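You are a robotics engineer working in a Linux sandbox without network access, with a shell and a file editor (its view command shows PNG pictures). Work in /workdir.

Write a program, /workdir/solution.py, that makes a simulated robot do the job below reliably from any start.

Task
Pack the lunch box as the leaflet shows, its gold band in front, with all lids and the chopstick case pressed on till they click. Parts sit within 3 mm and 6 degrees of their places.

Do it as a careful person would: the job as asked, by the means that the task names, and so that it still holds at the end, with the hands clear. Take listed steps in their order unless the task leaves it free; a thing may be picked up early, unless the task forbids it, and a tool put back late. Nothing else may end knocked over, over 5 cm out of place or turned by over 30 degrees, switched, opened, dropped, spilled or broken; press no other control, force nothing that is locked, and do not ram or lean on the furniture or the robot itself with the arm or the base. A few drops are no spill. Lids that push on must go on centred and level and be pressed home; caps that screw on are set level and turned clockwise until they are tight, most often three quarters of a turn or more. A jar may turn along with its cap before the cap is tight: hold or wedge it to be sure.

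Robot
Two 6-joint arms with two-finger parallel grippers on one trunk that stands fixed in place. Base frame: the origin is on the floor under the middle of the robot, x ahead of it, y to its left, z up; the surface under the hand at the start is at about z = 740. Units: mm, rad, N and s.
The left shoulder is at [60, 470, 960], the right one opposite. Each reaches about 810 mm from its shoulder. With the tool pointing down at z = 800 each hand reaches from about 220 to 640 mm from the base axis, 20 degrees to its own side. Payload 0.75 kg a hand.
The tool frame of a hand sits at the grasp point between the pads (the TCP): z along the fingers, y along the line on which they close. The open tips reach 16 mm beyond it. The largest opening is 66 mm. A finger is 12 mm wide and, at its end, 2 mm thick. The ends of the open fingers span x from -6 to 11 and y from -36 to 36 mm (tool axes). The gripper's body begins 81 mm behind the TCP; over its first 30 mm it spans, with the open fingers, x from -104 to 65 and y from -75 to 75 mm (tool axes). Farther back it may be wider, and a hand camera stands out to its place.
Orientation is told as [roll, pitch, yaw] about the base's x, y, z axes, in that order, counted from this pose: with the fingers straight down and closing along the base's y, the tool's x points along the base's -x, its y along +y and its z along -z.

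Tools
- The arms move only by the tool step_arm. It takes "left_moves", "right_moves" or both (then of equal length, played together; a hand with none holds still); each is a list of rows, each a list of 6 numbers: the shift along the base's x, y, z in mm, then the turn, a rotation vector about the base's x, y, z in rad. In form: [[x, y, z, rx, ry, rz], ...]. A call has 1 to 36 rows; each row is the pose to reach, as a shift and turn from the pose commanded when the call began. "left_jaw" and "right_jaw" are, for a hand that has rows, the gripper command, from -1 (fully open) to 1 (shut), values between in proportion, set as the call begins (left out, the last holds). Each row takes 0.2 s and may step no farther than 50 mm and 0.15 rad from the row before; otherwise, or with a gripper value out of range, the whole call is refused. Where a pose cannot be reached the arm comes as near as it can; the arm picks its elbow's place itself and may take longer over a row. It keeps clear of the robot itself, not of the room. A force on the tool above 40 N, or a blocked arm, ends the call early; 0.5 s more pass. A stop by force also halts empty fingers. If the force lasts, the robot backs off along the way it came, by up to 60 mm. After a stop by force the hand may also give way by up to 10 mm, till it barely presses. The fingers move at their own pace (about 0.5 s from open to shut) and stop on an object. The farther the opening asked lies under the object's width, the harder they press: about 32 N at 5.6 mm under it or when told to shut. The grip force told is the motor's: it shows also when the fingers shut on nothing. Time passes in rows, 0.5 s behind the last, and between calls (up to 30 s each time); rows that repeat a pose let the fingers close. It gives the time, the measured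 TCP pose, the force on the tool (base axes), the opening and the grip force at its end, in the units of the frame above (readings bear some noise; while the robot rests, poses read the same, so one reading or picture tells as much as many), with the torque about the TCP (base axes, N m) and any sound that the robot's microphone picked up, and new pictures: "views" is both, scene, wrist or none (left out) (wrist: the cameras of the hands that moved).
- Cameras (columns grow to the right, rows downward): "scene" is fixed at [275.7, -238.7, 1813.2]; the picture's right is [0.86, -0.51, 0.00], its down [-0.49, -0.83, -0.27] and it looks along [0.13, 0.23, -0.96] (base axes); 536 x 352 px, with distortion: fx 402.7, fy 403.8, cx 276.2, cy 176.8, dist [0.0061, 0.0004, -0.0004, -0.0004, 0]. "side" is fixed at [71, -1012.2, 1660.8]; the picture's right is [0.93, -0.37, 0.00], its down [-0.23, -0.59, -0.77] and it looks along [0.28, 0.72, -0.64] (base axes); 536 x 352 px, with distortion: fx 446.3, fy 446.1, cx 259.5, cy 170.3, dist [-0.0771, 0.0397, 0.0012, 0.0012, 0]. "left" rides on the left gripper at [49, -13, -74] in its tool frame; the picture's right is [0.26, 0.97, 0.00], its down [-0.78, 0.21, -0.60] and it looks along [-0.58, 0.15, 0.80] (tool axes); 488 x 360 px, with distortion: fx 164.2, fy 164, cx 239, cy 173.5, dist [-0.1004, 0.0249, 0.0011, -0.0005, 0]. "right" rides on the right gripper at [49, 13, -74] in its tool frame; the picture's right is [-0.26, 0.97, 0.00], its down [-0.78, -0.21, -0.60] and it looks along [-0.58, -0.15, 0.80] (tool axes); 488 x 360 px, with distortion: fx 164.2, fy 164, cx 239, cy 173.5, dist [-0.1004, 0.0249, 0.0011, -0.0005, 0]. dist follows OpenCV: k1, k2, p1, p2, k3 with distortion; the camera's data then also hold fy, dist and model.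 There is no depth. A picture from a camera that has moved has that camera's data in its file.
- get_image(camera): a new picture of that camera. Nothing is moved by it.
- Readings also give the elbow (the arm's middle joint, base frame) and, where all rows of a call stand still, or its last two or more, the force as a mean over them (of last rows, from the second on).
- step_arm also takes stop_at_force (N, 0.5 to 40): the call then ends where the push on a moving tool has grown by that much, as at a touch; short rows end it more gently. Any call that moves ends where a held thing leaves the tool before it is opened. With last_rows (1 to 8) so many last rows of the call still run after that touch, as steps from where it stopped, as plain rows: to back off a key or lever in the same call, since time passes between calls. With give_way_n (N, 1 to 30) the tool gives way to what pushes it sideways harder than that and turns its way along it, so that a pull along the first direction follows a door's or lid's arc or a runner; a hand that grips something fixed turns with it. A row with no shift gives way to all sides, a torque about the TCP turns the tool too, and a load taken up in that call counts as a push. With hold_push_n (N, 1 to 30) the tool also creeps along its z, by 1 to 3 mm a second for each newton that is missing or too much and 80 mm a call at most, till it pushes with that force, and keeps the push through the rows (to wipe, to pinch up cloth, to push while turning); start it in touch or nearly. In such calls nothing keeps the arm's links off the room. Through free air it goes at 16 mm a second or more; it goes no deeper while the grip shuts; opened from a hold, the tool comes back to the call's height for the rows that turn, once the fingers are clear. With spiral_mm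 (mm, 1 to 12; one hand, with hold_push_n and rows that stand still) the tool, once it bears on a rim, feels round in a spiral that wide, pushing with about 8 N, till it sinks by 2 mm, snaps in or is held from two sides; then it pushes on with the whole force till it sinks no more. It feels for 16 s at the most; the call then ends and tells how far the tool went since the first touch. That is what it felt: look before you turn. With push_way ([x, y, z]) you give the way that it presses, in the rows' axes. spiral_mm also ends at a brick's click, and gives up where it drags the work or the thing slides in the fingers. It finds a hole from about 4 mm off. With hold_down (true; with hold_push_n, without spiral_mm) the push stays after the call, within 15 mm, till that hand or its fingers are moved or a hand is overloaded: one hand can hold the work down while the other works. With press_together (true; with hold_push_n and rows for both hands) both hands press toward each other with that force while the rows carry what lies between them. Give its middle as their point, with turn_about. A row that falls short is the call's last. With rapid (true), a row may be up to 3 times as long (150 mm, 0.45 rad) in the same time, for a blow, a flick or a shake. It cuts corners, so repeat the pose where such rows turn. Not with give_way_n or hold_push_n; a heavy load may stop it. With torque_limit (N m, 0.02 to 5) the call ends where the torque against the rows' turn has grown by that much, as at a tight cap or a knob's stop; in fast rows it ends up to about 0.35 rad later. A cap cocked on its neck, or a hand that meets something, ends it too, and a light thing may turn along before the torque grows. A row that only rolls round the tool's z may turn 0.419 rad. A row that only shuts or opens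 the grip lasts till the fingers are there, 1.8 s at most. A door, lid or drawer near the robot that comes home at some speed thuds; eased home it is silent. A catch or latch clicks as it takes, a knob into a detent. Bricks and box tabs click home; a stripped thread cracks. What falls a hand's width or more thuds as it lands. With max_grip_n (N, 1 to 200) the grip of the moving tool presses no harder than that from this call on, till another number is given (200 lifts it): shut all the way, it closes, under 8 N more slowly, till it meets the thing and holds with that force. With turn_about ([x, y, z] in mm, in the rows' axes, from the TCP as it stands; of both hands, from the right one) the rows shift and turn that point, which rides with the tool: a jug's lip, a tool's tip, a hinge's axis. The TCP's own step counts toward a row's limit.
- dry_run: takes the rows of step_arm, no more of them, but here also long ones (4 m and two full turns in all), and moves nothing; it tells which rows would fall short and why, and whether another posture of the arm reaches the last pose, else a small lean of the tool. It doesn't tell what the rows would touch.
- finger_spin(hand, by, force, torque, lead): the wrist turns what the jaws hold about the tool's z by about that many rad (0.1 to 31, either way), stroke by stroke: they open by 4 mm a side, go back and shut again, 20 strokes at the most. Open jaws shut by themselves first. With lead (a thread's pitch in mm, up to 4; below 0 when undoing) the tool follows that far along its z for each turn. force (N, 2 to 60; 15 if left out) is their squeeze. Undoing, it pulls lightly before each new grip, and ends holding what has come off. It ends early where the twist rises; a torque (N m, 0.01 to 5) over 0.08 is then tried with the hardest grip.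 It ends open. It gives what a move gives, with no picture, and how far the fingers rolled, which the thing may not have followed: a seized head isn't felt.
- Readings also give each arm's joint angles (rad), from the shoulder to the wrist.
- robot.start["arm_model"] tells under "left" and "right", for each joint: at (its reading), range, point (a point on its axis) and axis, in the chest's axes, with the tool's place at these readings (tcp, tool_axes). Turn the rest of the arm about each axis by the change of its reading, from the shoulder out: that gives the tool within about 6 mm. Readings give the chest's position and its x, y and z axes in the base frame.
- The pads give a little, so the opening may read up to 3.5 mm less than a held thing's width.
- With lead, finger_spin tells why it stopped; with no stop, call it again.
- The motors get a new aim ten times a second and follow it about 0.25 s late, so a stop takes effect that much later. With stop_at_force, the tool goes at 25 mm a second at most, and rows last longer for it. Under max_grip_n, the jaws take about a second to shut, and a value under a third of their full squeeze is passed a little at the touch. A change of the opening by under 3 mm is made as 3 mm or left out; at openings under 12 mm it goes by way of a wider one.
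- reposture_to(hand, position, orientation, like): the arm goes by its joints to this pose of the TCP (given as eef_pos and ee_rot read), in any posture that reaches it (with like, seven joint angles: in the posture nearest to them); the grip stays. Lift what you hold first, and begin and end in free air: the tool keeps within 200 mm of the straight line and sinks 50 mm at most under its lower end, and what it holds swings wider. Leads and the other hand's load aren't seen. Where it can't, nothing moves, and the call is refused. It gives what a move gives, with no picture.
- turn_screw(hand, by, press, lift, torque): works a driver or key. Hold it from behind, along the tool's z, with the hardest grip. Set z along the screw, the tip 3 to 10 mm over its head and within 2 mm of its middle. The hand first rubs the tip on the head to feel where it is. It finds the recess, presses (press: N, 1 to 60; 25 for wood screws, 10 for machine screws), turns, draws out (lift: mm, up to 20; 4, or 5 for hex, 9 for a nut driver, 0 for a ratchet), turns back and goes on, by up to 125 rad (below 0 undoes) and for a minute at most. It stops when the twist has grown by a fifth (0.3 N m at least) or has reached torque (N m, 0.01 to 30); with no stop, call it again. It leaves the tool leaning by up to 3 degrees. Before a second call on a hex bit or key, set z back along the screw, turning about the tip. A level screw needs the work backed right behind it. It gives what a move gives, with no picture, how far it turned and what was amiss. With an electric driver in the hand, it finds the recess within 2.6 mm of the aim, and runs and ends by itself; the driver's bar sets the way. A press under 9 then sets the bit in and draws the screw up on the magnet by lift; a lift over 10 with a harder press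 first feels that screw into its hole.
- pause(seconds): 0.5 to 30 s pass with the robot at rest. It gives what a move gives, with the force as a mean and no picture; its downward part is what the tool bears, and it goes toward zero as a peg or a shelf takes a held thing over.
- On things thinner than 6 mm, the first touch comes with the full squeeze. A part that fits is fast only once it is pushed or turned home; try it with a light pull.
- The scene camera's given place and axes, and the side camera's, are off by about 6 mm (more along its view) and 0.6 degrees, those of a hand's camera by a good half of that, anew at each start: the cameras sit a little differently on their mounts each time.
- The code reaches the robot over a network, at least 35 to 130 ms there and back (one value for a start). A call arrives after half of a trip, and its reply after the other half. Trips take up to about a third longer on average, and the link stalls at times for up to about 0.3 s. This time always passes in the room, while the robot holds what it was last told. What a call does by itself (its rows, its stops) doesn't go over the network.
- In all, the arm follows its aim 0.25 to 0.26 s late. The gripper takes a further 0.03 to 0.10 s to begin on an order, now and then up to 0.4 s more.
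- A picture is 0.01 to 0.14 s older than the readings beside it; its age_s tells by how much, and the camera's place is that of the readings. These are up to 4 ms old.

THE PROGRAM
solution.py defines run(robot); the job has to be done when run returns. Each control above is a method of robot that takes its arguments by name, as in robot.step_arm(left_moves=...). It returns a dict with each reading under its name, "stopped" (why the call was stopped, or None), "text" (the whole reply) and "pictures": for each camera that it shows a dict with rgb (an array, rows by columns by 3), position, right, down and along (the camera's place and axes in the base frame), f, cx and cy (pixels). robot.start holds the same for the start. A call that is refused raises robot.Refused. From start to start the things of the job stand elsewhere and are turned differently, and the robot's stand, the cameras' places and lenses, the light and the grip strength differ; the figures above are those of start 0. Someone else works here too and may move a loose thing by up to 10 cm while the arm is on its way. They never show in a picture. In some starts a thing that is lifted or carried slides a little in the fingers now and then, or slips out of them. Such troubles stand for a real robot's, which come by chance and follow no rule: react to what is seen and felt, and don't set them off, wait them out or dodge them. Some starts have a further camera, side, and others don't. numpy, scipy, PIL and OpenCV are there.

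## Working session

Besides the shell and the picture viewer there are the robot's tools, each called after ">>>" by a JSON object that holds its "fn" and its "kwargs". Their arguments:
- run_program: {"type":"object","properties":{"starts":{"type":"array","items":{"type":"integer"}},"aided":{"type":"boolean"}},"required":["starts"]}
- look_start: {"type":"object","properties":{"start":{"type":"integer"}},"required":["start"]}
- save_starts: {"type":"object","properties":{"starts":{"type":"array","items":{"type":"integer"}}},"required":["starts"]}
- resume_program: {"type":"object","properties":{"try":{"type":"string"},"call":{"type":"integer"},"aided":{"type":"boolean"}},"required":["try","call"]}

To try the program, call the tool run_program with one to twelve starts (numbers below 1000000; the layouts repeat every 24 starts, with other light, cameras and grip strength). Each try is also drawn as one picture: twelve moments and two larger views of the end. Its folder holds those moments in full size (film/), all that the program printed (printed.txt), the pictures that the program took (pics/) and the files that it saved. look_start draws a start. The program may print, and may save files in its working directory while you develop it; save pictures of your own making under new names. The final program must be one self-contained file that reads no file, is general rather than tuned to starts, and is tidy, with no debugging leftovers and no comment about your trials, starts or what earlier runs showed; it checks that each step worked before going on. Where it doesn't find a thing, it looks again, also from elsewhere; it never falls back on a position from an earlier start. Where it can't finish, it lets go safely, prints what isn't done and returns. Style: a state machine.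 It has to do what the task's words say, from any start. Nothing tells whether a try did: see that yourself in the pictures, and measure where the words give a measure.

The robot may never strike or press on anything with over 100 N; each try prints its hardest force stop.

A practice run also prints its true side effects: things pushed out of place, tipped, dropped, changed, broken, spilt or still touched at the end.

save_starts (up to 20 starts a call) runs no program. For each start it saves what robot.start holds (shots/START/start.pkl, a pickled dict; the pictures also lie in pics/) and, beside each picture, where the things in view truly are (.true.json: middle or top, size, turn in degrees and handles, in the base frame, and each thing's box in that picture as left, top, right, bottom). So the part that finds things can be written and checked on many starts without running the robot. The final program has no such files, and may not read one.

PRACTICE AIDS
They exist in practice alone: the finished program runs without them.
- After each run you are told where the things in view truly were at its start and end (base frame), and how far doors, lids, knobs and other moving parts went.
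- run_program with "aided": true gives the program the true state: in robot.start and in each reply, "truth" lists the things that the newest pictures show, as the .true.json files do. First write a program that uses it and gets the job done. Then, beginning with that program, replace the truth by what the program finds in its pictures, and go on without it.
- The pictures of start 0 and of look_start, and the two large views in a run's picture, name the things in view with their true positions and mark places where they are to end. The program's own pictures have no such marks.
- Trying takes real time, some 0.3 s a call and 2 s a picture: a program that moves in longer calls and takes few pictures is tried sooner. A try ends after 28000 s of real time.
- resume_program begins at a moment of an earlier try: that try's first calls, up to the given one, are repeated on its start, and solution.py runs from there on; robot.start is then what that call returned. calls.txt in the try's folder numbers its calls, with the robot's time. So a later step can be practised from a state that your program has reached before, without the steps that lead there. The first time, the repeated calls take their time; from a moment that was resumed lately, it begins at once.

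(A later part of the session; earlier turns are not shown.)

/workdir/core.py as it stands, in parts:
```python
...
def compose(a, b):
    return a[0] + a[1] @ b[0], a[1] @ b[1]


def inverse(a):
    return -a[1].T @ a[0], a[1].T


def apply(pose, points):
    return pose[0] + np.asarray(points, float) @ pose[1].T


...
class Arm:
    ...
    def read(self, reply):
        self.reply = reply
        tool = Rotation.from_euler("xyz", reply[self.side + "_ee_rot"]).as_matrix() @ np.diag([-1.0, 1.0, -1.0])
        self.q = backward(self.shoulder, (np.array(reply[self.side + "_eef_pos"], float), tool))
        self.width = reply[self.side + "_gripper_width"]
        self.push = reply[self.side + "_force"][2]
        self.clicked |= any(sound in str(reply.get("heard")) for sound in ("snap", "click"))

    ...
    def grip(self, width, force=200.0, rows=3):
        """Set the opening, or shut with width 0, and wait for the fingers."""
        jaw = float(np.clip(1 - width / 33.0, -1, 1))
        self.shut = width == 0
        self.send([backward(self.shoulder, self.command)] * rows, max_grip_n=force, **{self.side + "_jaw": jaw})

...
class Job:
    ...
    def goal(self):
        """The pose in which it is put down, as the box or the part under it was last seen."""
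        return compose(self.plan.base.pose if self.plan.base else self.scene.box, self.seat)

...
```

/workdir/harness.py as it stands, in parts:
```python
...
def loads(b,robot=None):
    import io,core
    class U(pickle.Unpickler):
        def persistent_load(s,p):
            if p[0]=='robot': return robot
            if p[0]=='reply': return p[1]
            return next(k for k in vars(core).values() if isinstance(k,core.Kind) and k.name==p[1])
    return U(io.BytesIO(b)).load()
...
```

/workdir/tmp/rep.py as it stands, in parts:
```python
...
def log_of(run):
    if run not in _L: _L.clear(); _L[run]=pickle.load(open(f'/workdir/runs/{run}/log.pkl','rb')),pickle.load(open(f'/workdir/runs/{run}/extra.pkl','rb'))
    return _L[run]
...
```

View /workdir/runs/023_start18/film.png

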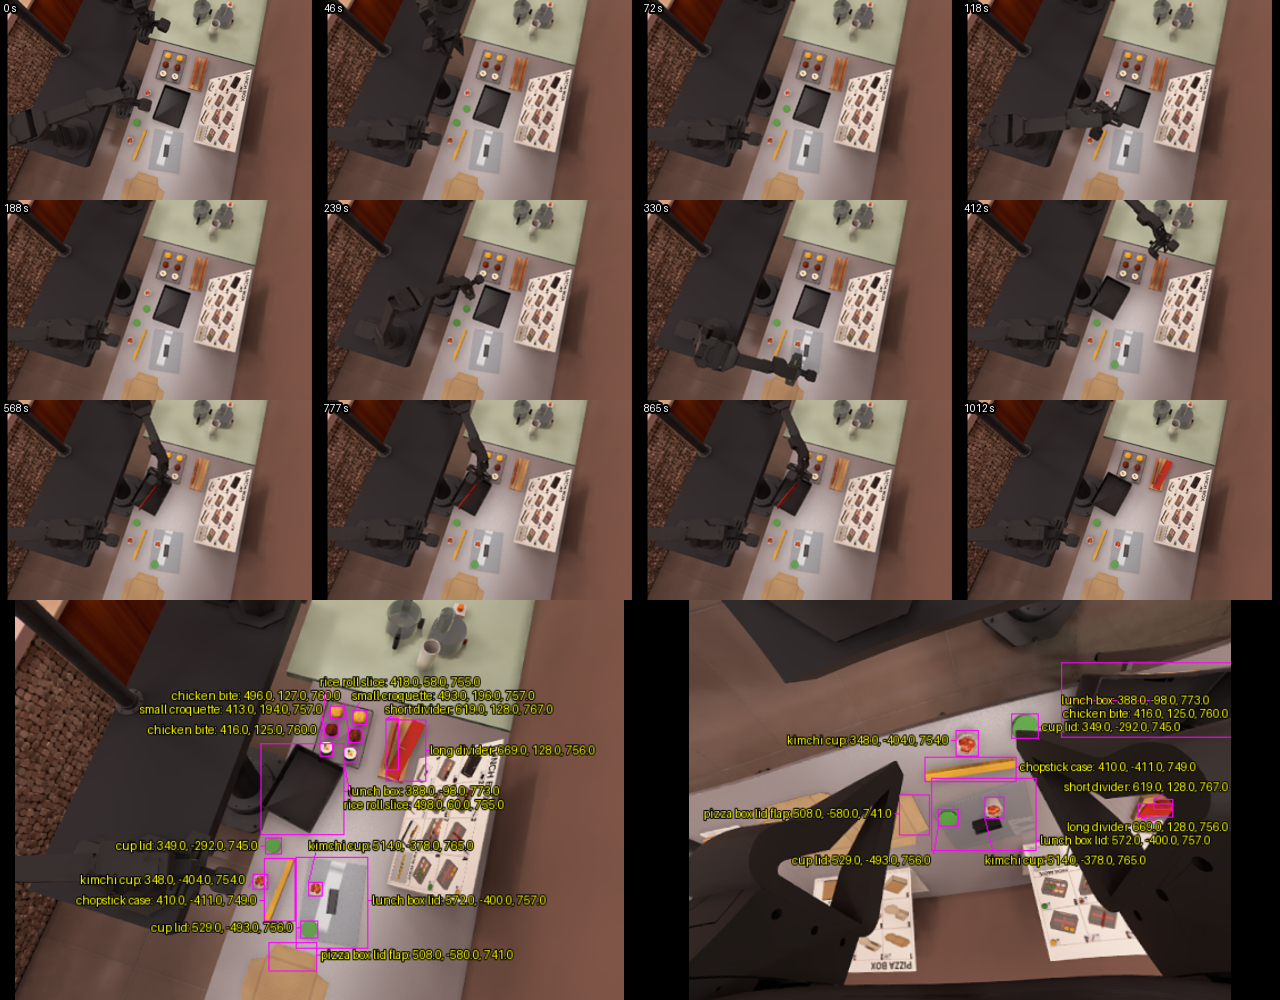

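```bash
cd /workdir; grep -n "" runs/023_start18/dbg.txt | sed -n '/\[244 457s\] STATE slot_in/,/\[261 481s\] STATE/p' | cut -c1-170; grep -v "sink\|nudge" runs/023_start18/dbg.txt | cut -c1-200 | tail -n +151 | grep -v "held\|box left"; cd tmp; cat > q.py <<'E'
from rep import *
run=sys.argv[1]
L,X=log_of(run)
last={}
for i in range(int(sys.argv[2]),int(sys.argv[3])):
    r=L[i][2]
    o=[]
    for t in r.get('truth',[]):
        if t['name'] in sys.argv[4:]:
            o.append(f"{t['name'][:9]} {np.array(t['centre'])} y{t['yaw']} z{t['foot_top_z']}")
    s=' | '.join(o)
    if s!=last.get(0): print(i,L[i][0],s)
    last[0]=s
E
python q.py 023_start18 225 300 "lunch box" "long divider"; python - <<'E'
from rep import *
L,X=log_of('023_start18'); print(L[243][2]['truth'][:2])
E
```

```text
106:[244 457s] STATE slot_in long divider
107:[251 471s]   sink 4.0 [-2.2  0.3 -5. ] [-4.7, 5.3, 3.0] 2.4
108:[252 472s]   sink 8.0 [-1.2 -0.8 -6.1] [-4.1, 5.7, 3.3] 2.4
109:[253 473s]   sink 12.0 [-1.7 -0.5 -9.6] [-0.8, 4.0, 4.5] 2.4
110:[254 474s]   sink 16.0 [ -1.5   0.1 -15. ] [-3.6, 6.0, 3.7] 2.4
111:[255 475s]   sink 20.0 [ -1.6   0.4 -20.5] [-8.5, 10.2, 4.1] 2.4
112:[256 476s]   sink 24.0 [ -1.1   0.4 -22.7] [-7.4, 9.6, 4.8] 2.4
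113:[257 477s]   sink 28.0 [ -0.8   0.3 -24.3] [-5.0, 7.5, 7.6] 2.4
114:[258 478s]   sink 32.0 [ -0.4  -0.4 -25.2] [2.7, 0.8, 9.3] 2.4
115:[259 479s]   sink 36.0 [ -0.2  -0.2 -26. ] [2.2, 0.2, 11.1] 2.4
116:[260 480s]   sink 40.0 [ -0.2  -0.3 -26.4] [-7.7, 8.7, 11.7] 2.4
117:[261 481s]   sink 44.0 [ -0.3  -0.6 -27.4] [1.1, 1.4, 15.1] 2.4
118:[261 481s] down [ 0.5  1.7 13.6 -0.7  0.5  0. ] 15.1
119:[261 481s] STATE try_again long divider
[451 765s] over [ 0.5 -0.4  0.6 -0.3  0.2  0.2]
[451 765s] STATE slot_in long divider
[469 789s] down [ 1.9 -0.5 11.4 -1.4 -0.   0.6] 15.4
[469 789s] STATE try_again long divider
[470 792s] STATE carry long divider
[481 809s] over [-0.7  0.2 -1.3  0.1  0.4  0.2]
[481 809s] STATE slot_in long divider
[499 834s] down [ 0.8 -1.  11.4 -1.8  0.4  0. ] 15.4
[499 834s] STATE try_again long divider
[500 837s] STATE carry long divider
[512 856s] over [-0.8  0.5 -3.1  0.3  0.1  0. ]
[512 856s] STATE slot_in long divider
[533 886s] down [ 0.3 -1.2 11.  -1.8  0.4  0.5] 16.2
[533 886s] STATE try_again long divider
[534 889s] STATE carry long divider
[543 902s] over [-0.4  0.4 -0.7  0.  -0.1 -0. ]
[543 902s] STATE slot_in long divider
[560 926s] down [ 2.2 -0.5 10.2 -1.3 -0.3  0.7] 14.6
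[560 926s] STATE try_again long divider
[561 929s] STATE carry long divider
[573 948s] over [-0.6 -0.6  1.  -0.4 -0.2 -0. ]
[573 948s] STATE slot_in long divider
[591 973s] down [-0.2 -0.7 10.6 -1.1  0.8  0.1] 14.3
[591 973s] STATE try_again long divider
[592 976s] FAILED the long divider does not go in
[592 976s] STATE finish long divider
225 get_image lunch box [ 384. -121.  767.] y-103.0 z[740.0, 794.0] | long divi [667. 128. 767.] y-89.0 z[744.0, 790.0]
231 step_arm lunch box [ 384. -121.  767.] y-103.0 z[740.0, 794.0] | long divi [666. 127. 767.] y-90.0 z[744.0, 791.0]
232 step_arm lunch box [ 384. -121.  767.] y-103.0 z[740.0, 794.0] | long divi [666. 128. 788.] y-89.0 z[765.0, 811.0]
233 step_arm lunch box [ 384. -121.  767.] y-103.0 z[740.0, 794.0] | long divi [667. 129. 823.] y-89.0 z[800.0, 847.0]
234 step_arm lunch box [ 384. -121.  767.] y-103.0 z[740.0, 794.0] | long divi [ 381. -121.  858.] y-103.0 z[835.0, 882.0]
237 step_arm lunch box [ 384. -121.  767.] y-103.0 z[740.0, 794.0] | long divi [ 379. -123.  824.] y-104.0 z[801.0, 848.0]
238 step_arm lunch box [ 384. -121.  767.] y-103.0 z[740.0, 794.0] | long divi [ 382. -122.  824.] y-104.0 z[800.0, 847.0]
239 pause lunch box [ 384. -121.  767.] y-103.0 z[740.0, 794.0] | long divi [ 382. -122.  823.] y-104.0 z[800.0, 847.0]
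241 step_arm lunch box [ 384. -121.  767.] y-103.0 z[740.0, 794.0] | long divi [ 383. -122.  822.] y-103.0 z[799.0, 846.0]
242 step_arm lunch box [ 384. -121.  767.] y-103.0 z[740.0, 794.0] | long divi [ 383. -122.  822.] y-103.0 z[799.0, 845.0]
243 step_arm lunch box [ 384. -121.  767.] y-103.0 z[740.0, 794.0] | long divi [ 385. -124.  829.] y-103.0 z[806.0, 852.0]
244 step_arm lunch box [ 384. -121.  767.] y-103.0 z[740.0, 794.0] | long divi [ 384. -123.  826.] y-104.0 z[802.0, 849.0]
245 step_arm lunch box [ 384. -121.  767.] y-103.0 z[740.0, 794.0] | long divi [ 383. -126.  836.] y-103.0 z[805.0, 867.0]
246 step_arm lunch box [ 384. -121.  767.] y-103.0 z[740.0, 794.0] | long divi [ 384. -124.  834.] y-103.0 z[803.0, 865.0]
247 step_arm lunch box [ 384. -121.  767.] y-103.0 z[740.0, 794.0] | long divi [ 385. -125.  821.] y-103.0 z[791.0, 852.0]
248 step_arm lunch box [ 384. -121.  767.] y-103.0 z[740.0, 794.0] | long divi [ 385. -119.  822.] y-104.0 z[792.0, 853.0]
249 step_arm lunch box [ 384. -121.  767.] y-103.0 z[740.0, 794.0] | long divi [ 381. -119.  808.] y-104.0 z[785.0, 831.0]
250 step_arm lunch box [ 384. -121.  767.] y-103.0 z[740.0, 794.0] | long divi [ 381. -119.  805.] y-104.0 z[782.0, 829.0]
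251 step_arm lunch box [ 384. -121.  767.] y-103.0 z[740.0, 794.0] | long divi [ 382. -120.  804.] y-104.0 z[781.0, 828.0]
252 step_arm lunch box [ 384. -121.  767.] y-103.0 z[740.0, 794.0] | long divi [ 383. -121.  804.] y-104.0 z[779.0, 828.0]
253 step_arm lunch box [ 384. -121.  767.] y-103.0 z[740.0, 794.0] | long divi [ 383. -121.  802.] y-104.0 z[776.0, 828.0]
254 step_arm lunch box [ 384. -121.  767.] y-103.0 z[740.0, 794.0] | long divi [ 383. -120.  799.] y-104.0 z[769.0, 828.0]
255 step_arm lunch box [ 384. -121.  767.] y-103.0 z[740.0, 794.0] | long divi [ 383. -120.  796.] y-104.0 z[763.0, 828.0]
256 step_arm lunch box [ 384. -121.  767.] y-103.0 z[740.0, 794.0] | long divi [ 383. -120.  794.] y-104.0 z[761.0, 828.0]
257 step_arm lunch box [ 384. -121.  767.] y-103.0 z[740.0, 794.0] | long divi [ 383. -120.  794.] y-104.0 z[759.0, 828.0]
258 step_arm lunch box [ 385. -121.  767.] y-103.0 z[740.0, 794.0] | long divi [ 384. -121.  793.] y-104.0 z[758.0, 828.0]
259 step_arm lunch box [ 385. -122.  767.] y-103.0 z[740.0, 794.0] | long divi [ 384. -121.  793.] y-104.0 z[757.0, 828.0]
260 step_arm lunch box [ 385. -122.  767.] y-103.0 z[740.0, 794.0] | long divi [ 384. -121.  792.] y-104.0 z[756.0, 828.0]
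262 step_arm lunch box [ 382. -113.  786.] y-103.0 z[740.0, 833.0] | long divi [ 380. -117.  812.] y-104.0 z[783.0, 841.0]
263 step_arm lunch box [ 386. -109.  815.] y-102.0 z[757.0, 873.0] | long divi [ 383. -116.  841.] y-104.0 z[799.0, 882.0]
264 pause lunch box [387. -95. 773.] y-102.0 z[740.0, 805.0] | long divi [ 383. -118.  850.] y-104.0 z[810.0, 891.0]
266 step_arm lunch box [387. -95. 773.] y-102.0 z[740.0, 805.0] | long divi [ 385. -125.  823.] y-105.0 z[792.0, 854.0]
267 step_arm lunch box [387. -95. 773.] y-102.0 z[740.0, 805.0] | long divi [ 384. -125.  821.] y-104.0 z[793.0, 850.0]
268 pause lunch box [387. -95. 773.] y-102.0 z[740.0, 805.0] | long divi [ 384. -125.  821.] y-104.0 z[793.0, 849.0]
270 step_arm lunch box [387. -95. 773.] y-102.0 z[740.0, 805.0] | long divi [ 386. -124.  822.] y-105.0 z[793.0, 850.0]
271 step_arm lunch box [387. -95. 773.] y-102.0 z[740.0, 805.0] | long divi [ 386. -124.  822.] y-105.0 z[794.0, 851.0]
272 step_arm lunch box [387. -95. 773.] y-102.0 z[740.0, 805.0] | long divi [ 385. -125.  830.] y-105.0 z[805.0, 855.0]
273 step_arm lunch box [387. -95. 773.] y-102.0 z[740.0, 805.0] | long divi [ 385. -125.  828.] y-105.0 z[803.0, 852.0]
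274 step_arm lunch box [387. -95. 773.] y-102.0 z[740.0, 805.0] | long divi [ 384. -127.  832.] y-105.0 z[807.0, 857.0]
275 step_arm lunch box [387. -95. 773.] y-102.0 z[740.0, 805.0] | long divi [ 386. -126.  830.] y-105.0 z[805.0, 856.0]
276 step_arm lunch box [387. -95. 773.] y-102.0 z[740.0, 805.0] | long divi [ 386. -125.  817.] y-105.0 z[792.0, 842.0]
277 step_arm lunch box [387. -95. 773.] y-102.0 z[740.0, 805.0] | long divi [ 387. -119.  816.] y-105.0 z[791.0, 841.0]
278 step_arm lunch box [387. -95. 773.] y-102.0 z[740.0, 805.0] | long divi [ 388. -121.  815.] y-105.0 z[789.0, 841.0]
279 step_arm lunch box [387. -95. 773.] y-102.0 z[740.0, 805.0] | long divi [ 388. -121.  813.] y-105.0 z[786.0, 841.0]
280 step_arm lunch box [387. -95. 773.] y-102.0 z[740.0, 805.0] | long divi [ 388. -121.  813.] y-105.0 z[784.0, 841.0]
281 step_arm lunch box [387. -95. 773.] y-102.0 z[740.0, 805.0] | long divi [ 388. -121.  810.] y-105.0 z[778.0, 842.0]
282 step_arm lunch box [387. -95. 773.] y-102.0 z[740.0, 805.0] | long divi [ 388. -121.  808.] y-105.0 z[774.0, 842.0]
283 step_arm lunch box [387. -96. 773.] y-102.0 z[740.0, 805.0] | long divi [ 388. -122.  807.] y-105.0 z[772.0, 843.0]
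284 step_arm lunch box [387. -96. 773.] y-102.0 z[740.0, 805.0] | long divi [ 387. -122.  805.] y-105.0 z[767.0, 843.0]
285 step_arm lunch box [387. -96. 773.] y-102.0 z[740.0, 805.0] | long divi [ 387. -121.  803.] y-105.0 z[762.0, 844.0]
286 step_arm lunch box [387. -96. 773.] y-102.0 z[740.0, 805.0] | long divi [ 387. -121.  800.] y-104.0 z[756.0, 844.0]
287 step_arm lunch box [387. -96. 773.] y-102.0 z[740.0, 805.0] | long divi [ 387. -121.  799.] y-104.0 z[753.0, 845.0]
288 step_arm lunch box [387. -96. 773.] y-102.0 z[740.0, 806.0] | long divi [ 388. -122.  799.] y-104.0 z[752.0, 846.0]
289 step_arm lunch box [387. -96. 773.] y-102.0 z[740.0, 806.0] | long divi [ 389. -123.  799.] y-104.0 z[752.0, 846.0]
290 step_arm lunch box [388. -96. 773.] y-102.0 z[740.0, 806.0] | long divi [ 389. -123.  799.] y-104.0 z[752.0, 846.0]
292 step_arm lunch box [387. -96. 773.] y-102.0 z[740.0, 805.0] | long divi [ 386. -124.  845.] y-104.0 z[798.0, 891.0]
293 step_arm lunch box [387. -96. 773.] y-102.0 z[740.0, 805.0] | long divi [ 385. -123.  878.] y-105.0 z[833.0, 922.0]
296 step_arm lunch box [387. -96. 773.] y-102.0 z[740.0, 805.0] | long divi [ 381. -121.  845.] y-106.0 z[798.0, 891.0]
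297 step_arm lunch box [387. -96. 773.] y-102.0 z[740.0, 805.0] | long divi [ 383. -119.  841.] y-106.0 z[795.0, 887.0]
298 pause lunch box [387. -96. 773.] y-102.0 z[740.0, 805.0] | long divi [ 383. -119.  840.] y-106.0 z[794.0, 886.0]
[{'name': 'lunch box', 'centre': [384.0, -121.0, 767.0], 'size': [228.0, 173.0, 54.0], 'yaw': -103.0, 'tilt': 0, 'foot_top_z': [740.0, 794.0]}, {'name': 'long divider', 'centre': [385.0, -124.0, 829.0], 'size': [218.0, 4.0, 46.0], 'yaw': -103.0, 'tilt': 0, 'foot_top_z': [806.0, 852.0]}]
```

```bash
cd /workdir/tmp; cat > q2.py <<'E'
from rep import *
import re
run=sys.argv[1]
L,X=log_of(run)
S=X['states']
n=0
for k,(c,name,b) in enumerate(S):
    if name=='slot_in':
        n+=1
        if n>int(sys.argv[2]): break
        job=harness.loads(b); arm=job.arm; plan=job.plan; goal=job.goal; half=job.part.kind.size[0]/2
        print(job.part.kind.name,arm.side,'pad',C.apply(plan.grip,C.PAD),'tool x in part',plan.grip[1][:,0])
        for i in range(c,S[k+1][0]+1):
            r=L[i][2]
            if arm.side+'_eef_pos' not in r: continue
            arm.read(r); P=C.compose(C.inverse(goal),C.compose(arm.pose,C.inverse(plan.grip)))
            e=C.apply(P,[[-half,0,0],[half,0,0]])-[[-half,0,0],[half,0,0]]
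            T={t['name']:t for t in r.get('truth',[])}; t=T.get(job.part.kind.name,{})
            print(i,e[0],e[1],'F',goal[1].T@r[arm.side+'_force'],'M',goal[1].T@r[arm.side+'_wrist_torque'],np.array(t.get('foot_top_z',[0,0]))-[744,790])
E
python q2.py 023_start18 1; python q2.py 023_start17 2; python q2.py 022_start18 1;  python q2.py 022_start7 2
```

```text
long divider left pad [77.7 -0.5 31.3] tool x in part [ 0.9 -0.  -0.4]
244 [ 0.2  0.  57.3] [ 0.2 -0.2 57.1] F [-2.  -3.   2.8] M [ 0.2 -0.2 -0.1] [58. 59.]
245 [-4.1 -0.5 74.4] [-4.6 -0.1 58.9] F [-10.2 -18.   -4.3] M [ 0.2 -0.2 -0.2] [61. 77.]
246 [-2.6  0.  72.6] [-3.2  0.2 57.1] F [2.5 3.  2.1] M [-0.1 -0.1  0. ] [59. 75.]
247 [-2.9 -1.6 59.7] [-3.4 -0.5 44.7] F [0.8 1.2 2.1] M [ 0.2 -0.1 -0.1] [47. 62.]
248 [ 2.6  0.2 60.5] [ 2.1 -0.6 45.7] F [-10.9 -17.3  -3.4] M [ 0.2 -0.2 -0.2] [48. 63.]
249 [ 3.6  3.8 38.6] [ 3.6  3.2 39.9] F [ 8.3 13.9  1. ] M [-0.2  0.2  0.1] [41. 41.]
250 [ 2.9  3.7 36.1] [ 2.9  3.1 37.4] F [ 8.2 11.7  3.1] M [ 0.1  0.1 -0.1] [38. 39.]
251 [ 2.8  2.5 34.4] [ 2.8  1.9 35.5] F [4.1 5.8 3. ] M [ 0.3  0.  -0.2] [37. 38.]
252 [ 1.9  1.6 33.7] [ 1.9  0.3 34.4] F [4.7 5.3 3.3] M [ 0.3  0.2 -0.1] [35. 38.]
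253 [ 2.2  1.5 29.6] [ 2.2  1.1 30.9] F [3.7 1.7 4.5] M [ 0.2  0.  -0.2] [32. 38.]
254 [ 2.7  1.7 24.7] [ 2.7  1.2 25.4] F [5.1 4.8 3.7] M [ 0.1  0.1 -0.1] [25. 38.]
255 [ 3.1  1.9 19.1] [ 3.1  1.7 20. ] F [ 8.1 10.5  4.1] M [ 0.2  0.1 -0.2] [19. 38.]
256 [ 3.2  1.6 16.9] [ 3.2  1.1 17.8] F [7.7 9.3 4.8] M [ 0.1  0.1 -0.1] [17. 38.]
257 [ 3.   1.3 15.4] [ 3.   0.7 16.2] F [6.2 6.5 7.6] M [ 0.3  0.  -0.2] [15. 38.]
258 [ 2.2  0.6 15.7] [ 2.2 -0.1 15.1] F [ 1.4 -2.5  9.3] M [ 0.2 -0.1 -0.2] [14. 38.]
259 [ 2.4 -0.  15.1] [ 2.4 -0.  14.3] F [ 0.7 -2.1 11.1] M [ 0.2  0.  -0.2] [13. 38.]
260 [ 2.3 -0.3 14.7] [ 2.3 -0.  13.9] F [ 6.8  9.4 11.7] M [-0.2  0.2 -0. ] [12. 38.]
261 [ 1.8 -0.1 14.4] [ 1.8 -0.1 12.7] F [ 1.6 -0.8 15.1] M [ 0.2 -0.  -0.2] [12. 38.]
long divider left pad [20.9 -0.6 33. ] tool x in part [ 1.  -0.  -0.1]
277 [ 0.2  0.4 57.8] [ 0.2 -0.2 56.9] F [-3.2 -1.4  2.9] M [ 0.2 -0.2  0. ] [55. 58.]
278 [-3.3  2.  72.8] [-3.7  1.4 58.7] F [-13.   -8.3  -2.9] M [ 0.1 -0.3 -0. ] [57. 73.]
279 [-4.   0.9 73.6] [-4.5 -0.4 58.9] F [-2.5 -1.9  4.6] M [ 0.1 -0.3 -0.1] [57. 74.]
280 [-3.6 -0.1 59.1] [-4.1  0.  44.3] F [-1.8 -1.1  3.8] M [ 0.1 -0.3 -0. ] [43. 59.]
281 [ 2.5  1.1 60.6] [ 1.8  0.8 44.3] F [-14.1  -7.3  -3.8] M [ 0.1 -0.2 -0.1] [43. 61.]
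282 [ 3.   3.2 43.5] [ 3.   1.9 42.8] F [ 9.3  6.1 -0.1] M [-0.1  0.4  0. ] [41. 44.]
283 [ 3.   3.  38.2] [ 3.   1.3 40. ] F [9.9 5.4 1.5] M [ 0.1 -0.   0. ] [38. 39.]
284 [ 0.6 -0.4 37.5] [ 0.6 -0.9 37.4] F [7.1 4.1 2.9] M [-0.1  0.1  0.1] [36. 38.]
285 [ 2.3  0.3 31.2] [ 2.3  0.6 32.2] F [-3.  -1.8  3.3] M [ 0.2 -0.2  0. ] [30. 31.]
286 [ 2.1 -0.1 28.9] [ 2.1  0.2 29.4] F [-2.5 -1.3  3.4] M [ 0.2 -0.2  0. ] [27. 29.]
287 [ 1.8 -0.1 24.7] [ 1.8  0.2 25.2] F [-2.2 -0.8  2.7] M [ 0.2 -0.2  0.1] [24. 25.]
288 [ 1.9  0.1 21.1] [ 1.9  0.4 21.6] F [-2.5 -1.2  3.3] M [ 0.2 -0.2  0. ] [20. 21.]
289 [ 2.3  0.  16.6] [ 2.3  0.3 17.2] F [-2.5 -2.   3. ] M [ 0.2 -0.2  0. ] [15. 17.]
290 [ 2.6  0.8 12.2] [ 2.6  1.  13.1] F [-2.2 -1.   3.3] M [ 0.2 -0.2  0. ] [11. 13.]
291 [2.3 0.5 8. ] [2.3 0.7 8.5] F [-2.1 -1.9  3. ] M [ 0.1 -0.3  0. ] [7. 8.]
292 [2.3 0.3 3.8] [2.3 0.5 4.7] F [-2.9 -2.3  3.4] M [ 0.1 -0.2  0. ] [3. 4.]
293 [2.5 0.2 0.7] [2.5 0.4 1.6] F [-2.6 -2.5  5.2] M [ 0.2 -0.5  0.1] [0. 1.]
294 [ 1.9 -0.3  0.6] [ 1.9 -0.1  0.9] F [-0.3 -1.  11.9] M [ 0.3 -0.6  0.1] [0. 0.]
295 [ 1.8 -0.1  0.6] [ 1.8 -0.3  0.9] F [-2.2 -1.3 14. ] M [ 0.2 -0.5  0. ] [0. 0.]
296 [2.4 0.2 0.9] [2.4 0.8 1.2] F [-8.6 -5.7 -4.7] M [-0.1  0.4  0. ] [0. 0.]
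297 [ 1.9 -0.2  1.1] [1.9 0.5 0.9] F [-5.6 -3.2 -0.3] M [ 0.2 -0.2 -0. ] [0. 0.]
298 [ 3.3  0.4 21.6] [ 3.3  1.2 23.4] F [-0.7 -1.4 -5.4] M [-0.1  0.2  0. ] [0. 0.]
299 [ 3.9  0.8 44.3] [ 3.9  1.6 46.3] F [-0.2 -0.5 -5.8] M [-0.1  0.3  0. ] [0. 0.]
300 [ 3.5  0.7 44.6] [ 3.5  1.3 46.5] F [2.3 1.2 0.3] M [-0.2  0.2  0. ] [0. 0.]
short divider left pad [20.6 -0.7 33.8] tool x in part [ 1.  0. -0.]
329 [ 0.1 -0.6 56.1] [ 0.1 -0.3 56.8] F [-0.8  3.7  3.5] M [-0.2 -0.1  0.1] [52. 57.]
330 [-3.5  1.1 74.7] [-4.2  1.6 59.6] F [-7.2 15.1 -2. ] M [-0.2 -0.2  0. ] [59. 70.]
331 [-4.1  0.8 74.9] [-4.9  1.  59.7] F [-1.6  2.8  3.7] M [-0.2 -0.2  0. ] [59. 71.]
332 [-2.2 -0.2 71.5] [-2.8 -0.1 57.1] F [-1.7  2.2  2.3] M [-0.2 -0.2  0. ] [57. 67.]
333 [-3.   0.3 71. ] [-3.6  0.4 56.1] F [ 3.1 -5.2  1.5] M [ 0.3  0.  -0. ] [56. 67.]
334 [-4.1 -0.1 60. ] [-4.8  0.3 45.1] F [-0.1  0.   3. ] M [-0.2 -0.2  0. ] [45. 56.]
335 [-1.3 -1.1 61.3] [-2.1 -0.6 45.5] F [-7.7 14.1 -2.9] M [-0.2 -0.1  0. ] [45. 57.]
336 [-1.6 -4.2 44.3] [-1.6 -3.2 43.9] F [  4.8 -13.2   0. ] M [ 0.2  0.3 -0.1] [40. 44.]
337 [-1.6 -2.5 41.6] [-1.6 -1.7 41.9] F [ 2.7 -6.4  2.6] M [-0.3  0.1  0. ] [38. 42.]
338 [-1.3 -1.6 41. ] [-1.3 -0.9 41.3] F [  5.6 -11.7   4.8] M [-0.3  0.2  0. ] [38. 41.]
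339 [-0.9 -0.4 37. ] [-0.9  0.2 36.4] F [-2.2  4.7  7. ] M [-0.1  0.2  0.1] [33. 38.]
340 [ 0.1 -0.3 34. ] [ 0.1  0.2 33.6] F [ 1.1 -1.2  6.5] M [-0.2  0.1  0. ] [29. 38.]
341 [ 0.1  0.2 31.3] [ 0.1  0.3 30.6] F [-2.1  4.1  5.7] M [-0.2  0.1  0.1] [24. 38.]
342 [ 0.3 -0.8 28.9] [ 0.3 -0.3 28.6] F [ 3.3 -5.5  7.9] M [-0.1  0.2  0. ] [21. 38.]
343 [ 0.4 -0.2 28.3] [ 0.4  0.3 27.7] F [-1.1  3.7 12.2] M [-0.3  0.2  0. ] [20. 38.]
344 [ 0.2  0.2 27.7] [ 0.2  0.6 27.1] F [ 3.6 -5.5 15.1] M [-0.1  0.3  0. ] [19. 38.]
long divider left pad [77.6 -0.6 34.1] tool x in part [ 0.9 -0.  -0.4]
240 [ 0.  -0.4 57.4] [ 0.  -0.9 57.7] F [1.  2.1 2.1] M [-0.1 -0.1  0. ] [58. 59.]
241 [-3.6  0.2 72.4] [-4.1  0.8 57.5] F [-11.3 -17.2  -3.4] M [ 0.2 -0.2 -0.1] [58. 74.]
242 [-3.6 -0.8 76.4] [-4.2 -0.7 60.1] F [-1.2 -2.   4.1] M [ 0.1 -0.2 -0.1] [61. 78.]
243 [-4.2  1.  73.5] [-4.6  0.4 59.1] F [-1.4 -0.7  3.1] M [ 0.1 -0.1 -0.1] [60. 75.]
244 [-3.6  0.9 59.5] [-4.1  0.5 44.7] F [-1.6 -2.8  3.5] M [ 0.2 -0.2 -0.2] [46. 61.]
245 [ 4.   0.  56.5] [ 3.5  0.3 42.3] F [-10.6 -16.3  -3.8] M [ 0.2 -0.2 -0.2] [43. 58.]
246 [ 3.8  2.2 41.5] [ 3.8  1.8 41.8] F [ 9.2 12.5  0.7] M [-0.2  0.2  0.1] [42. 43.]
247 [ 3.9  1.4 37.4] [ 3.9  0.6 39.2] F [6.1 9.7 1.7] M [ 0.2 -0.1 -0.1] [39. 40.]
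248 [ 3.1 -1.2 35.1] [ 3.1 -0.7 36.4] F [5.  7.8 2.9] M [ 0.1 -0.2 -0.1] [36. 37.]
249 [ 3.5 -0.4 29.9] [ 3.5  0.5 31. ] F [-1.3 -3.4  2.2] M [ 0.2 -0.1 -0. ] [31. 32.]
250 [ 4.  -0.1 24.8] [ 4.   1.8 25.5] F [ 8.3 10.5  1.1] M [-0.2 -0.1  0.1] [26. 26.]
251 [ 3.9 -0.3 21.3] [ 3.8  1.9 22. ] F [5.1 7.1 2.6] M [ 0.1 -0.2 -0.1] [22. 23.]
252 [ 3.9 -0.1 18.1] [ 3.9  1.8 18.9] F [3.9 5.1 2.2] M [ 0.2 -0.2 -0.1] [19. 19.]
253 [ 3.6 -0.1 14.7] [ 3.6  1.4 15.1] F [2.4 3.8 3.2] M [ 0.2 -0.2 -0.1] [16. 16.]
254 [ 3.6 -0.1 10.5] [ 3.6  1.4 10.8] F [3.4 3.2 3.3] M [ 0.2 -0.2 -0.1] [12. 12.]
255 [3.9 0.1 6. ] [3.8 1.6 6.8] F [4.9 7.2 3.1] M [ 0.2 -0.2 -0.1] [7. 7.]
256 [ 3.4 -0.1  2.6] [3.4 1.1 2.9] F [2.1 4.2 3.6] M [ 0.2 -0.2 -0.1] [4. 4.]
257 [ 3.5 -0.2 -0.9] [ 3.5  1.  -0.6] F [3.4 5.  4.1] M [ 0.2 -0.2 -0.1] [0. 0.]
258 [ 3.2 -0.5 -0.9] [ 3.2  0.7 -0.7] F [5.8 6.4 8. ] M [ 0.2 -0.5 -0.1] [0. 0.]
259 [ 2.3 -1.2  0.1] [ 2.3  0.7 -1.3] F [-0.7 -2.6 11.7] M [ 0.2 -0.4 -0.1] [0. 0.]
260 [ 1.8 -0.9  0.8] [ 1.7  0.6 -1.4] F [ 5.2  5.7 12.5] M [ 0.  -0.1  0. ] [0. 0.]
261 [ 1.6 -1.2  0.8] [ 1.6  0.7 -1.4] F [ 5.8  6.3 13.4] M [-0.1 -0.4 -0. ] [0. 0.]
262 [ 1.4 -1.6  1.4] [ 1.4  0.8 -1.1] F [-10.6 -17.   -3.3] M [ 0.2 -0.3 -0.1] [0. 0.]
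263 [-0.3  1.   2.2] [-0.4  1.7 -0.7] F [ -7.2 -10.1  -4.9] M [ 0.  -0.1 -0.1] [0. 0.]
264 [ 1.   1.6 19.6] [ 1.   3.  17.8] F [-2.2 -3.1 -6.3] M [-0.   0.1  0.1] [0. 0.]
265 [ 0.9  0.4 44.9] [ 0.9  3.  43. ] F [-1.5 -2.2 -6. ] M [-0.2  0.2  0.2] [0. 0.]
266 [ 0.8  0.1 49. ] [ 0.8  1.9 47.1] F [-1.4 -0.8 -4.6] M [-0.2  0.1  0.1] [0. 0.]
long divider left pad [20.6 -0.7 34.9] tool x in part [ 1. -0. -0.]
322 [ 0.6 -0.  55.7] [ 0.6  0.3 55.9] F [0.5 1.8 2.7] M [ 0.  -0.1  0. ] [54. 55.]
323 [-4.1 -0.2 72.9] [-4.6  0.8 58.6] F [-12.7  -7.8  -2.5] M [ 0.1 -0.2 -0.1] [57. 72.]
324 [-4.2  0.2 73.9] [-4.7 -0.8 59. ] F [-1.2 -0.7  3.2] M [ 0.1 -0.   0. ] [57. 73.]
325 [-3.  -0.2 57.8] [-3.4 -0.7 43.8] F [-1.1  0.2  3.6] M [ 0.1 -0.2  0. ] [42. 57.]
326 [ 3.8  0.6 58.8] [ 3.3 -0.6 44.1] F [-12.   -8.5  -3.3] M [ 0.1 -0.1 -0. ] [42. 58.]
327 [ 3.8  1.7 42.3] [ 3.8  1.  42.7] F [ 9.7  7.1 -0.3] M [-0.   0.2  0.1] [41. 41.]
328 [ 3.7  2.6 38.4] [ 3.7  1.4 39.9] F [8.7 4.8 1.8] M [ 0.2 -0.1  0. ] [37. 38.]
329 [ 1.3  0.4 35.5] [ 1.3 -0.4 35.5] F [-0.9 -1.3  3. ] M [ 0.1 -0.3 -0. ] [34. 34.]
330 [ 1.9  0.6 31.7] [ 1.9  0.2 31.6] F [1.7 1.  1.4] M [-0.1  0.1  0. ] [30. 31.]
331 [ 2.6  1.2 27.2] [ 2.6  0.8 28.2] F [1.6 0.6 3. ] M [ 0.1 -0.2 -0. ] [26. 26.]
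332 [ 1.8  0.6 24.7] [ 1.8  0.1 25. ] F [-0.3 -0.1  2.8] M [ 0.1 -0.2  0.1] [23. 24.]
333 [ 1.6  0.7 20.5] [ 1.6  0.2 20.8] F [-1.2 -0.9  3.1] M [ 0.1 -0.2 -0. ] [19. 19.]
334 [ 1.5  0.7 16.7] [ 1.5  0.2 17. ] F [-1.2 -1.   2.5] M [ 0.1 -0.2  0. ] [15. 15.]
335 [ 2.   0.9 12.3] [ 2.   0.3 12.6] F [-2.1 -0.7  3.2] M [ 0.1 -0.2  0. ] [11. 11.]
336 [2.2 0.9 7.6] [2.2 0.7 8.1] F [1.9 0.8 2.9] M [ 0.1 -0.2 -0. ] [6. 6.]
337 [1.6 0.7 4.7] [ 1.6 -0.   4.8] F [-1.2 -0.6  2.3] M [ 0.1 -0.2  0. ] [3. 3.]
338 [1.9 0.9 1.6] [1.9 0.2 1.7] F [-0.7 -0.7  5.1] M [ 0.2 -0.4  0. ] [0. 0.]
339 [1.6 0.6 1.5] [ 1.6 -0.2  1.4] F [-0.6 -1.  12.4] M [ 0.2 -0.5  0. ] [0. 0.]
340 [1.1 0.4 2. ] [ 1.1 -0.3  1.4] F [-3.4 -1.  16. ] M [ 0.2 -0.4  0. ] [0. 0.]
341 [ 0.8 -0.2  2.3] [ 0.8 -0.   1.8] F [-4.6 -3.2 -5.7] M [-0.   0.2  0. ] [0. 0.]
342 [ 0.2 -0.1  3. ] [ 0.2 -0.   2. ] F [-2.9 -3.  -4.9] M [-0.2  0.1 -0. ] [0. 0.]
343 [ 0.3 -0.5 24.3] [ 0.3  0.  23.3] F [-4.  -2.  -5.4] M [-0.1  0.2  0. ] [0. 0.]
344 [ 1.2  0.5 44.2] [ 1.2  1.3 43.7] F [-2.  -1.7 -6.5] M [-0.1  0.2  0. ] [0. 0.]
345 [ 0.3  1.1 46.6] [ 0.3  0.4 46. ] F [ 0.8  0.6 -4.6] M [-0.1  0.1  0. ] [0. 0.]
short divider left pad [19.9 -0.6 36.4] tool x in part [1. 0. 0.]
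371 [ 0.4 -0.  56.4] [ 0.4  0.  56.3] F [-0.7  1.3  2.9] M [-0.1 -0.2  0. ] [51. 57.]
372 [-3.4 -0.3 71.6] [-4.   0.3 57.1] F [-9.1 13.9 -1.2] M [-0.1 -0.2  0.1] [58. 66.]
373 [-3.8 -0.6 72.4] [-4.5 -1.  57.5] F [0.9 2.  2.7] M [-0.1 -0.  -0. ] [59. 67.]
374 [-4.2 -0.1 59.2] [-4.9 -0.5 44.4] F [0.3 0.9 2.5] M [-0.2 -0.1  0. ] [45. 53.]
375 [-0.1 -2.6 59.3] [-0.8 -1.6 44. ] F [-8.3 10.8 -3.5] M [-0. -0.  0.] [45. 54.]
376 [-0.4 -2.8 43.3] [-0.4 -2.  42.6] F [  6.2 -10.5   0. ] M [ 0.1  0.3 -0. ] [38. 44.]
377 [-0.9 -1.3 42.7] [-0.9 -0.3 42. ] F [  6.  -10.9   2.8] M [-0.   0.3  0.1] [38. 43.]
378 [-1.1 -0.3 41.9] [-1.1  0.7 40.9] F [ 2.6 -5.9  4.6] M [-0.3  0.2  0. ] [38. 41.]
379 [ 0.3  0.6 35.8] [ 0.3 -0.4 35.1] F [-2.7  3.8  5. ] M [-0.1 -0.1 -0.1] [32. 35.]
380 [ 1.1 -0.5 29.6] [ 1.1 -1.2 29.5] F [ 0.7 -3.3  3.6] M [-0.1 -0.1 -0. ] [26. 30.]
381 [ 0.6 -0.2 25.1] [ 0.6  0.1 24.3] F [-0.2  0.3  2.1] M [-0.1  0.  -0.1] [21. 24.]
382 [ 0.9 -0.2 21.9] [ 0.9 -0.2 21.1] F [-0.9  1.3  3.8] M [-0.2 -0.1 -0.1] [18. 22.]
383 [ 0.9 -0.1 17.9] [ 0.9 -0.1 17.1] F [-0.4  2.2  3.7] M [-0.2 -0.1 -0.1] [14. 18.]
384 [ 0.8  0.2 14. ] [ 0.8  0.1 13.3] F [-1.3  0.9  3. ] M [-0.2 -0.1 -0. ] [10. 14.]
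385 [0.9 0.1 9.3] [ 0.9 -0.   8.6] F [-1.1  1.1  2.9] M [-0.2 -0.1 -0. ] [6. 9.]
386 [0.7 0.3 5.4] [0.7 0.1 4.7] F [-0.7  1.1  3.6] M [-0.2 -0.1 -0. ] [2. 5.]
387 [0.9 0.4 3.5] [0.9 0.2 2.8] F [-0.1  0.8  6.5] M [-0.2  0.1 -0. ] [0. 3.]
388 [1.2 0.6 1.7] [1.1 0.1 0.7] F [-1.   1.2 11.4] M [-0.3 -0.  -0.1] [0. 0.]
389 [1.  0.9 1.7] [1.  0.2 0.7] F [ 1.3 -2.  14.2] M [-0.2 -0.1 -0.1] [0. 0.]
390 [0.8 0.8 1.8] [0.8 0.2 0.8] F [-6.2 10.6 -3.5] M [-0.2 -0.1 -0. ] [0. 0.]
391 [0.8 1.3 2.1] [0.8 0.7 1.1] F [-4.8  7.  -2.7] M [-0.2 -0.1 -0. ] [0. 0.]
392 [ 1.2  0.7 22.1] [ 1.2 -0.1 21.7] F [-2.4  3.1 -6.1] M [ 0.1  0.1 -0. ] [0. 0.]
393 [ 0.2  0.7 44.5] [ 0.2 -0.3 43.2] F [-5.5  8.4 -4.5] M [-0.1 -0.1  0. ] [0. 0.]
394 [ 0.2  0.9 44.9] [ 0.2 -0.1 43.6] F [-1.8  3.3 -4.9] M [0.1 0.2 0. ] [0. 0.]
```

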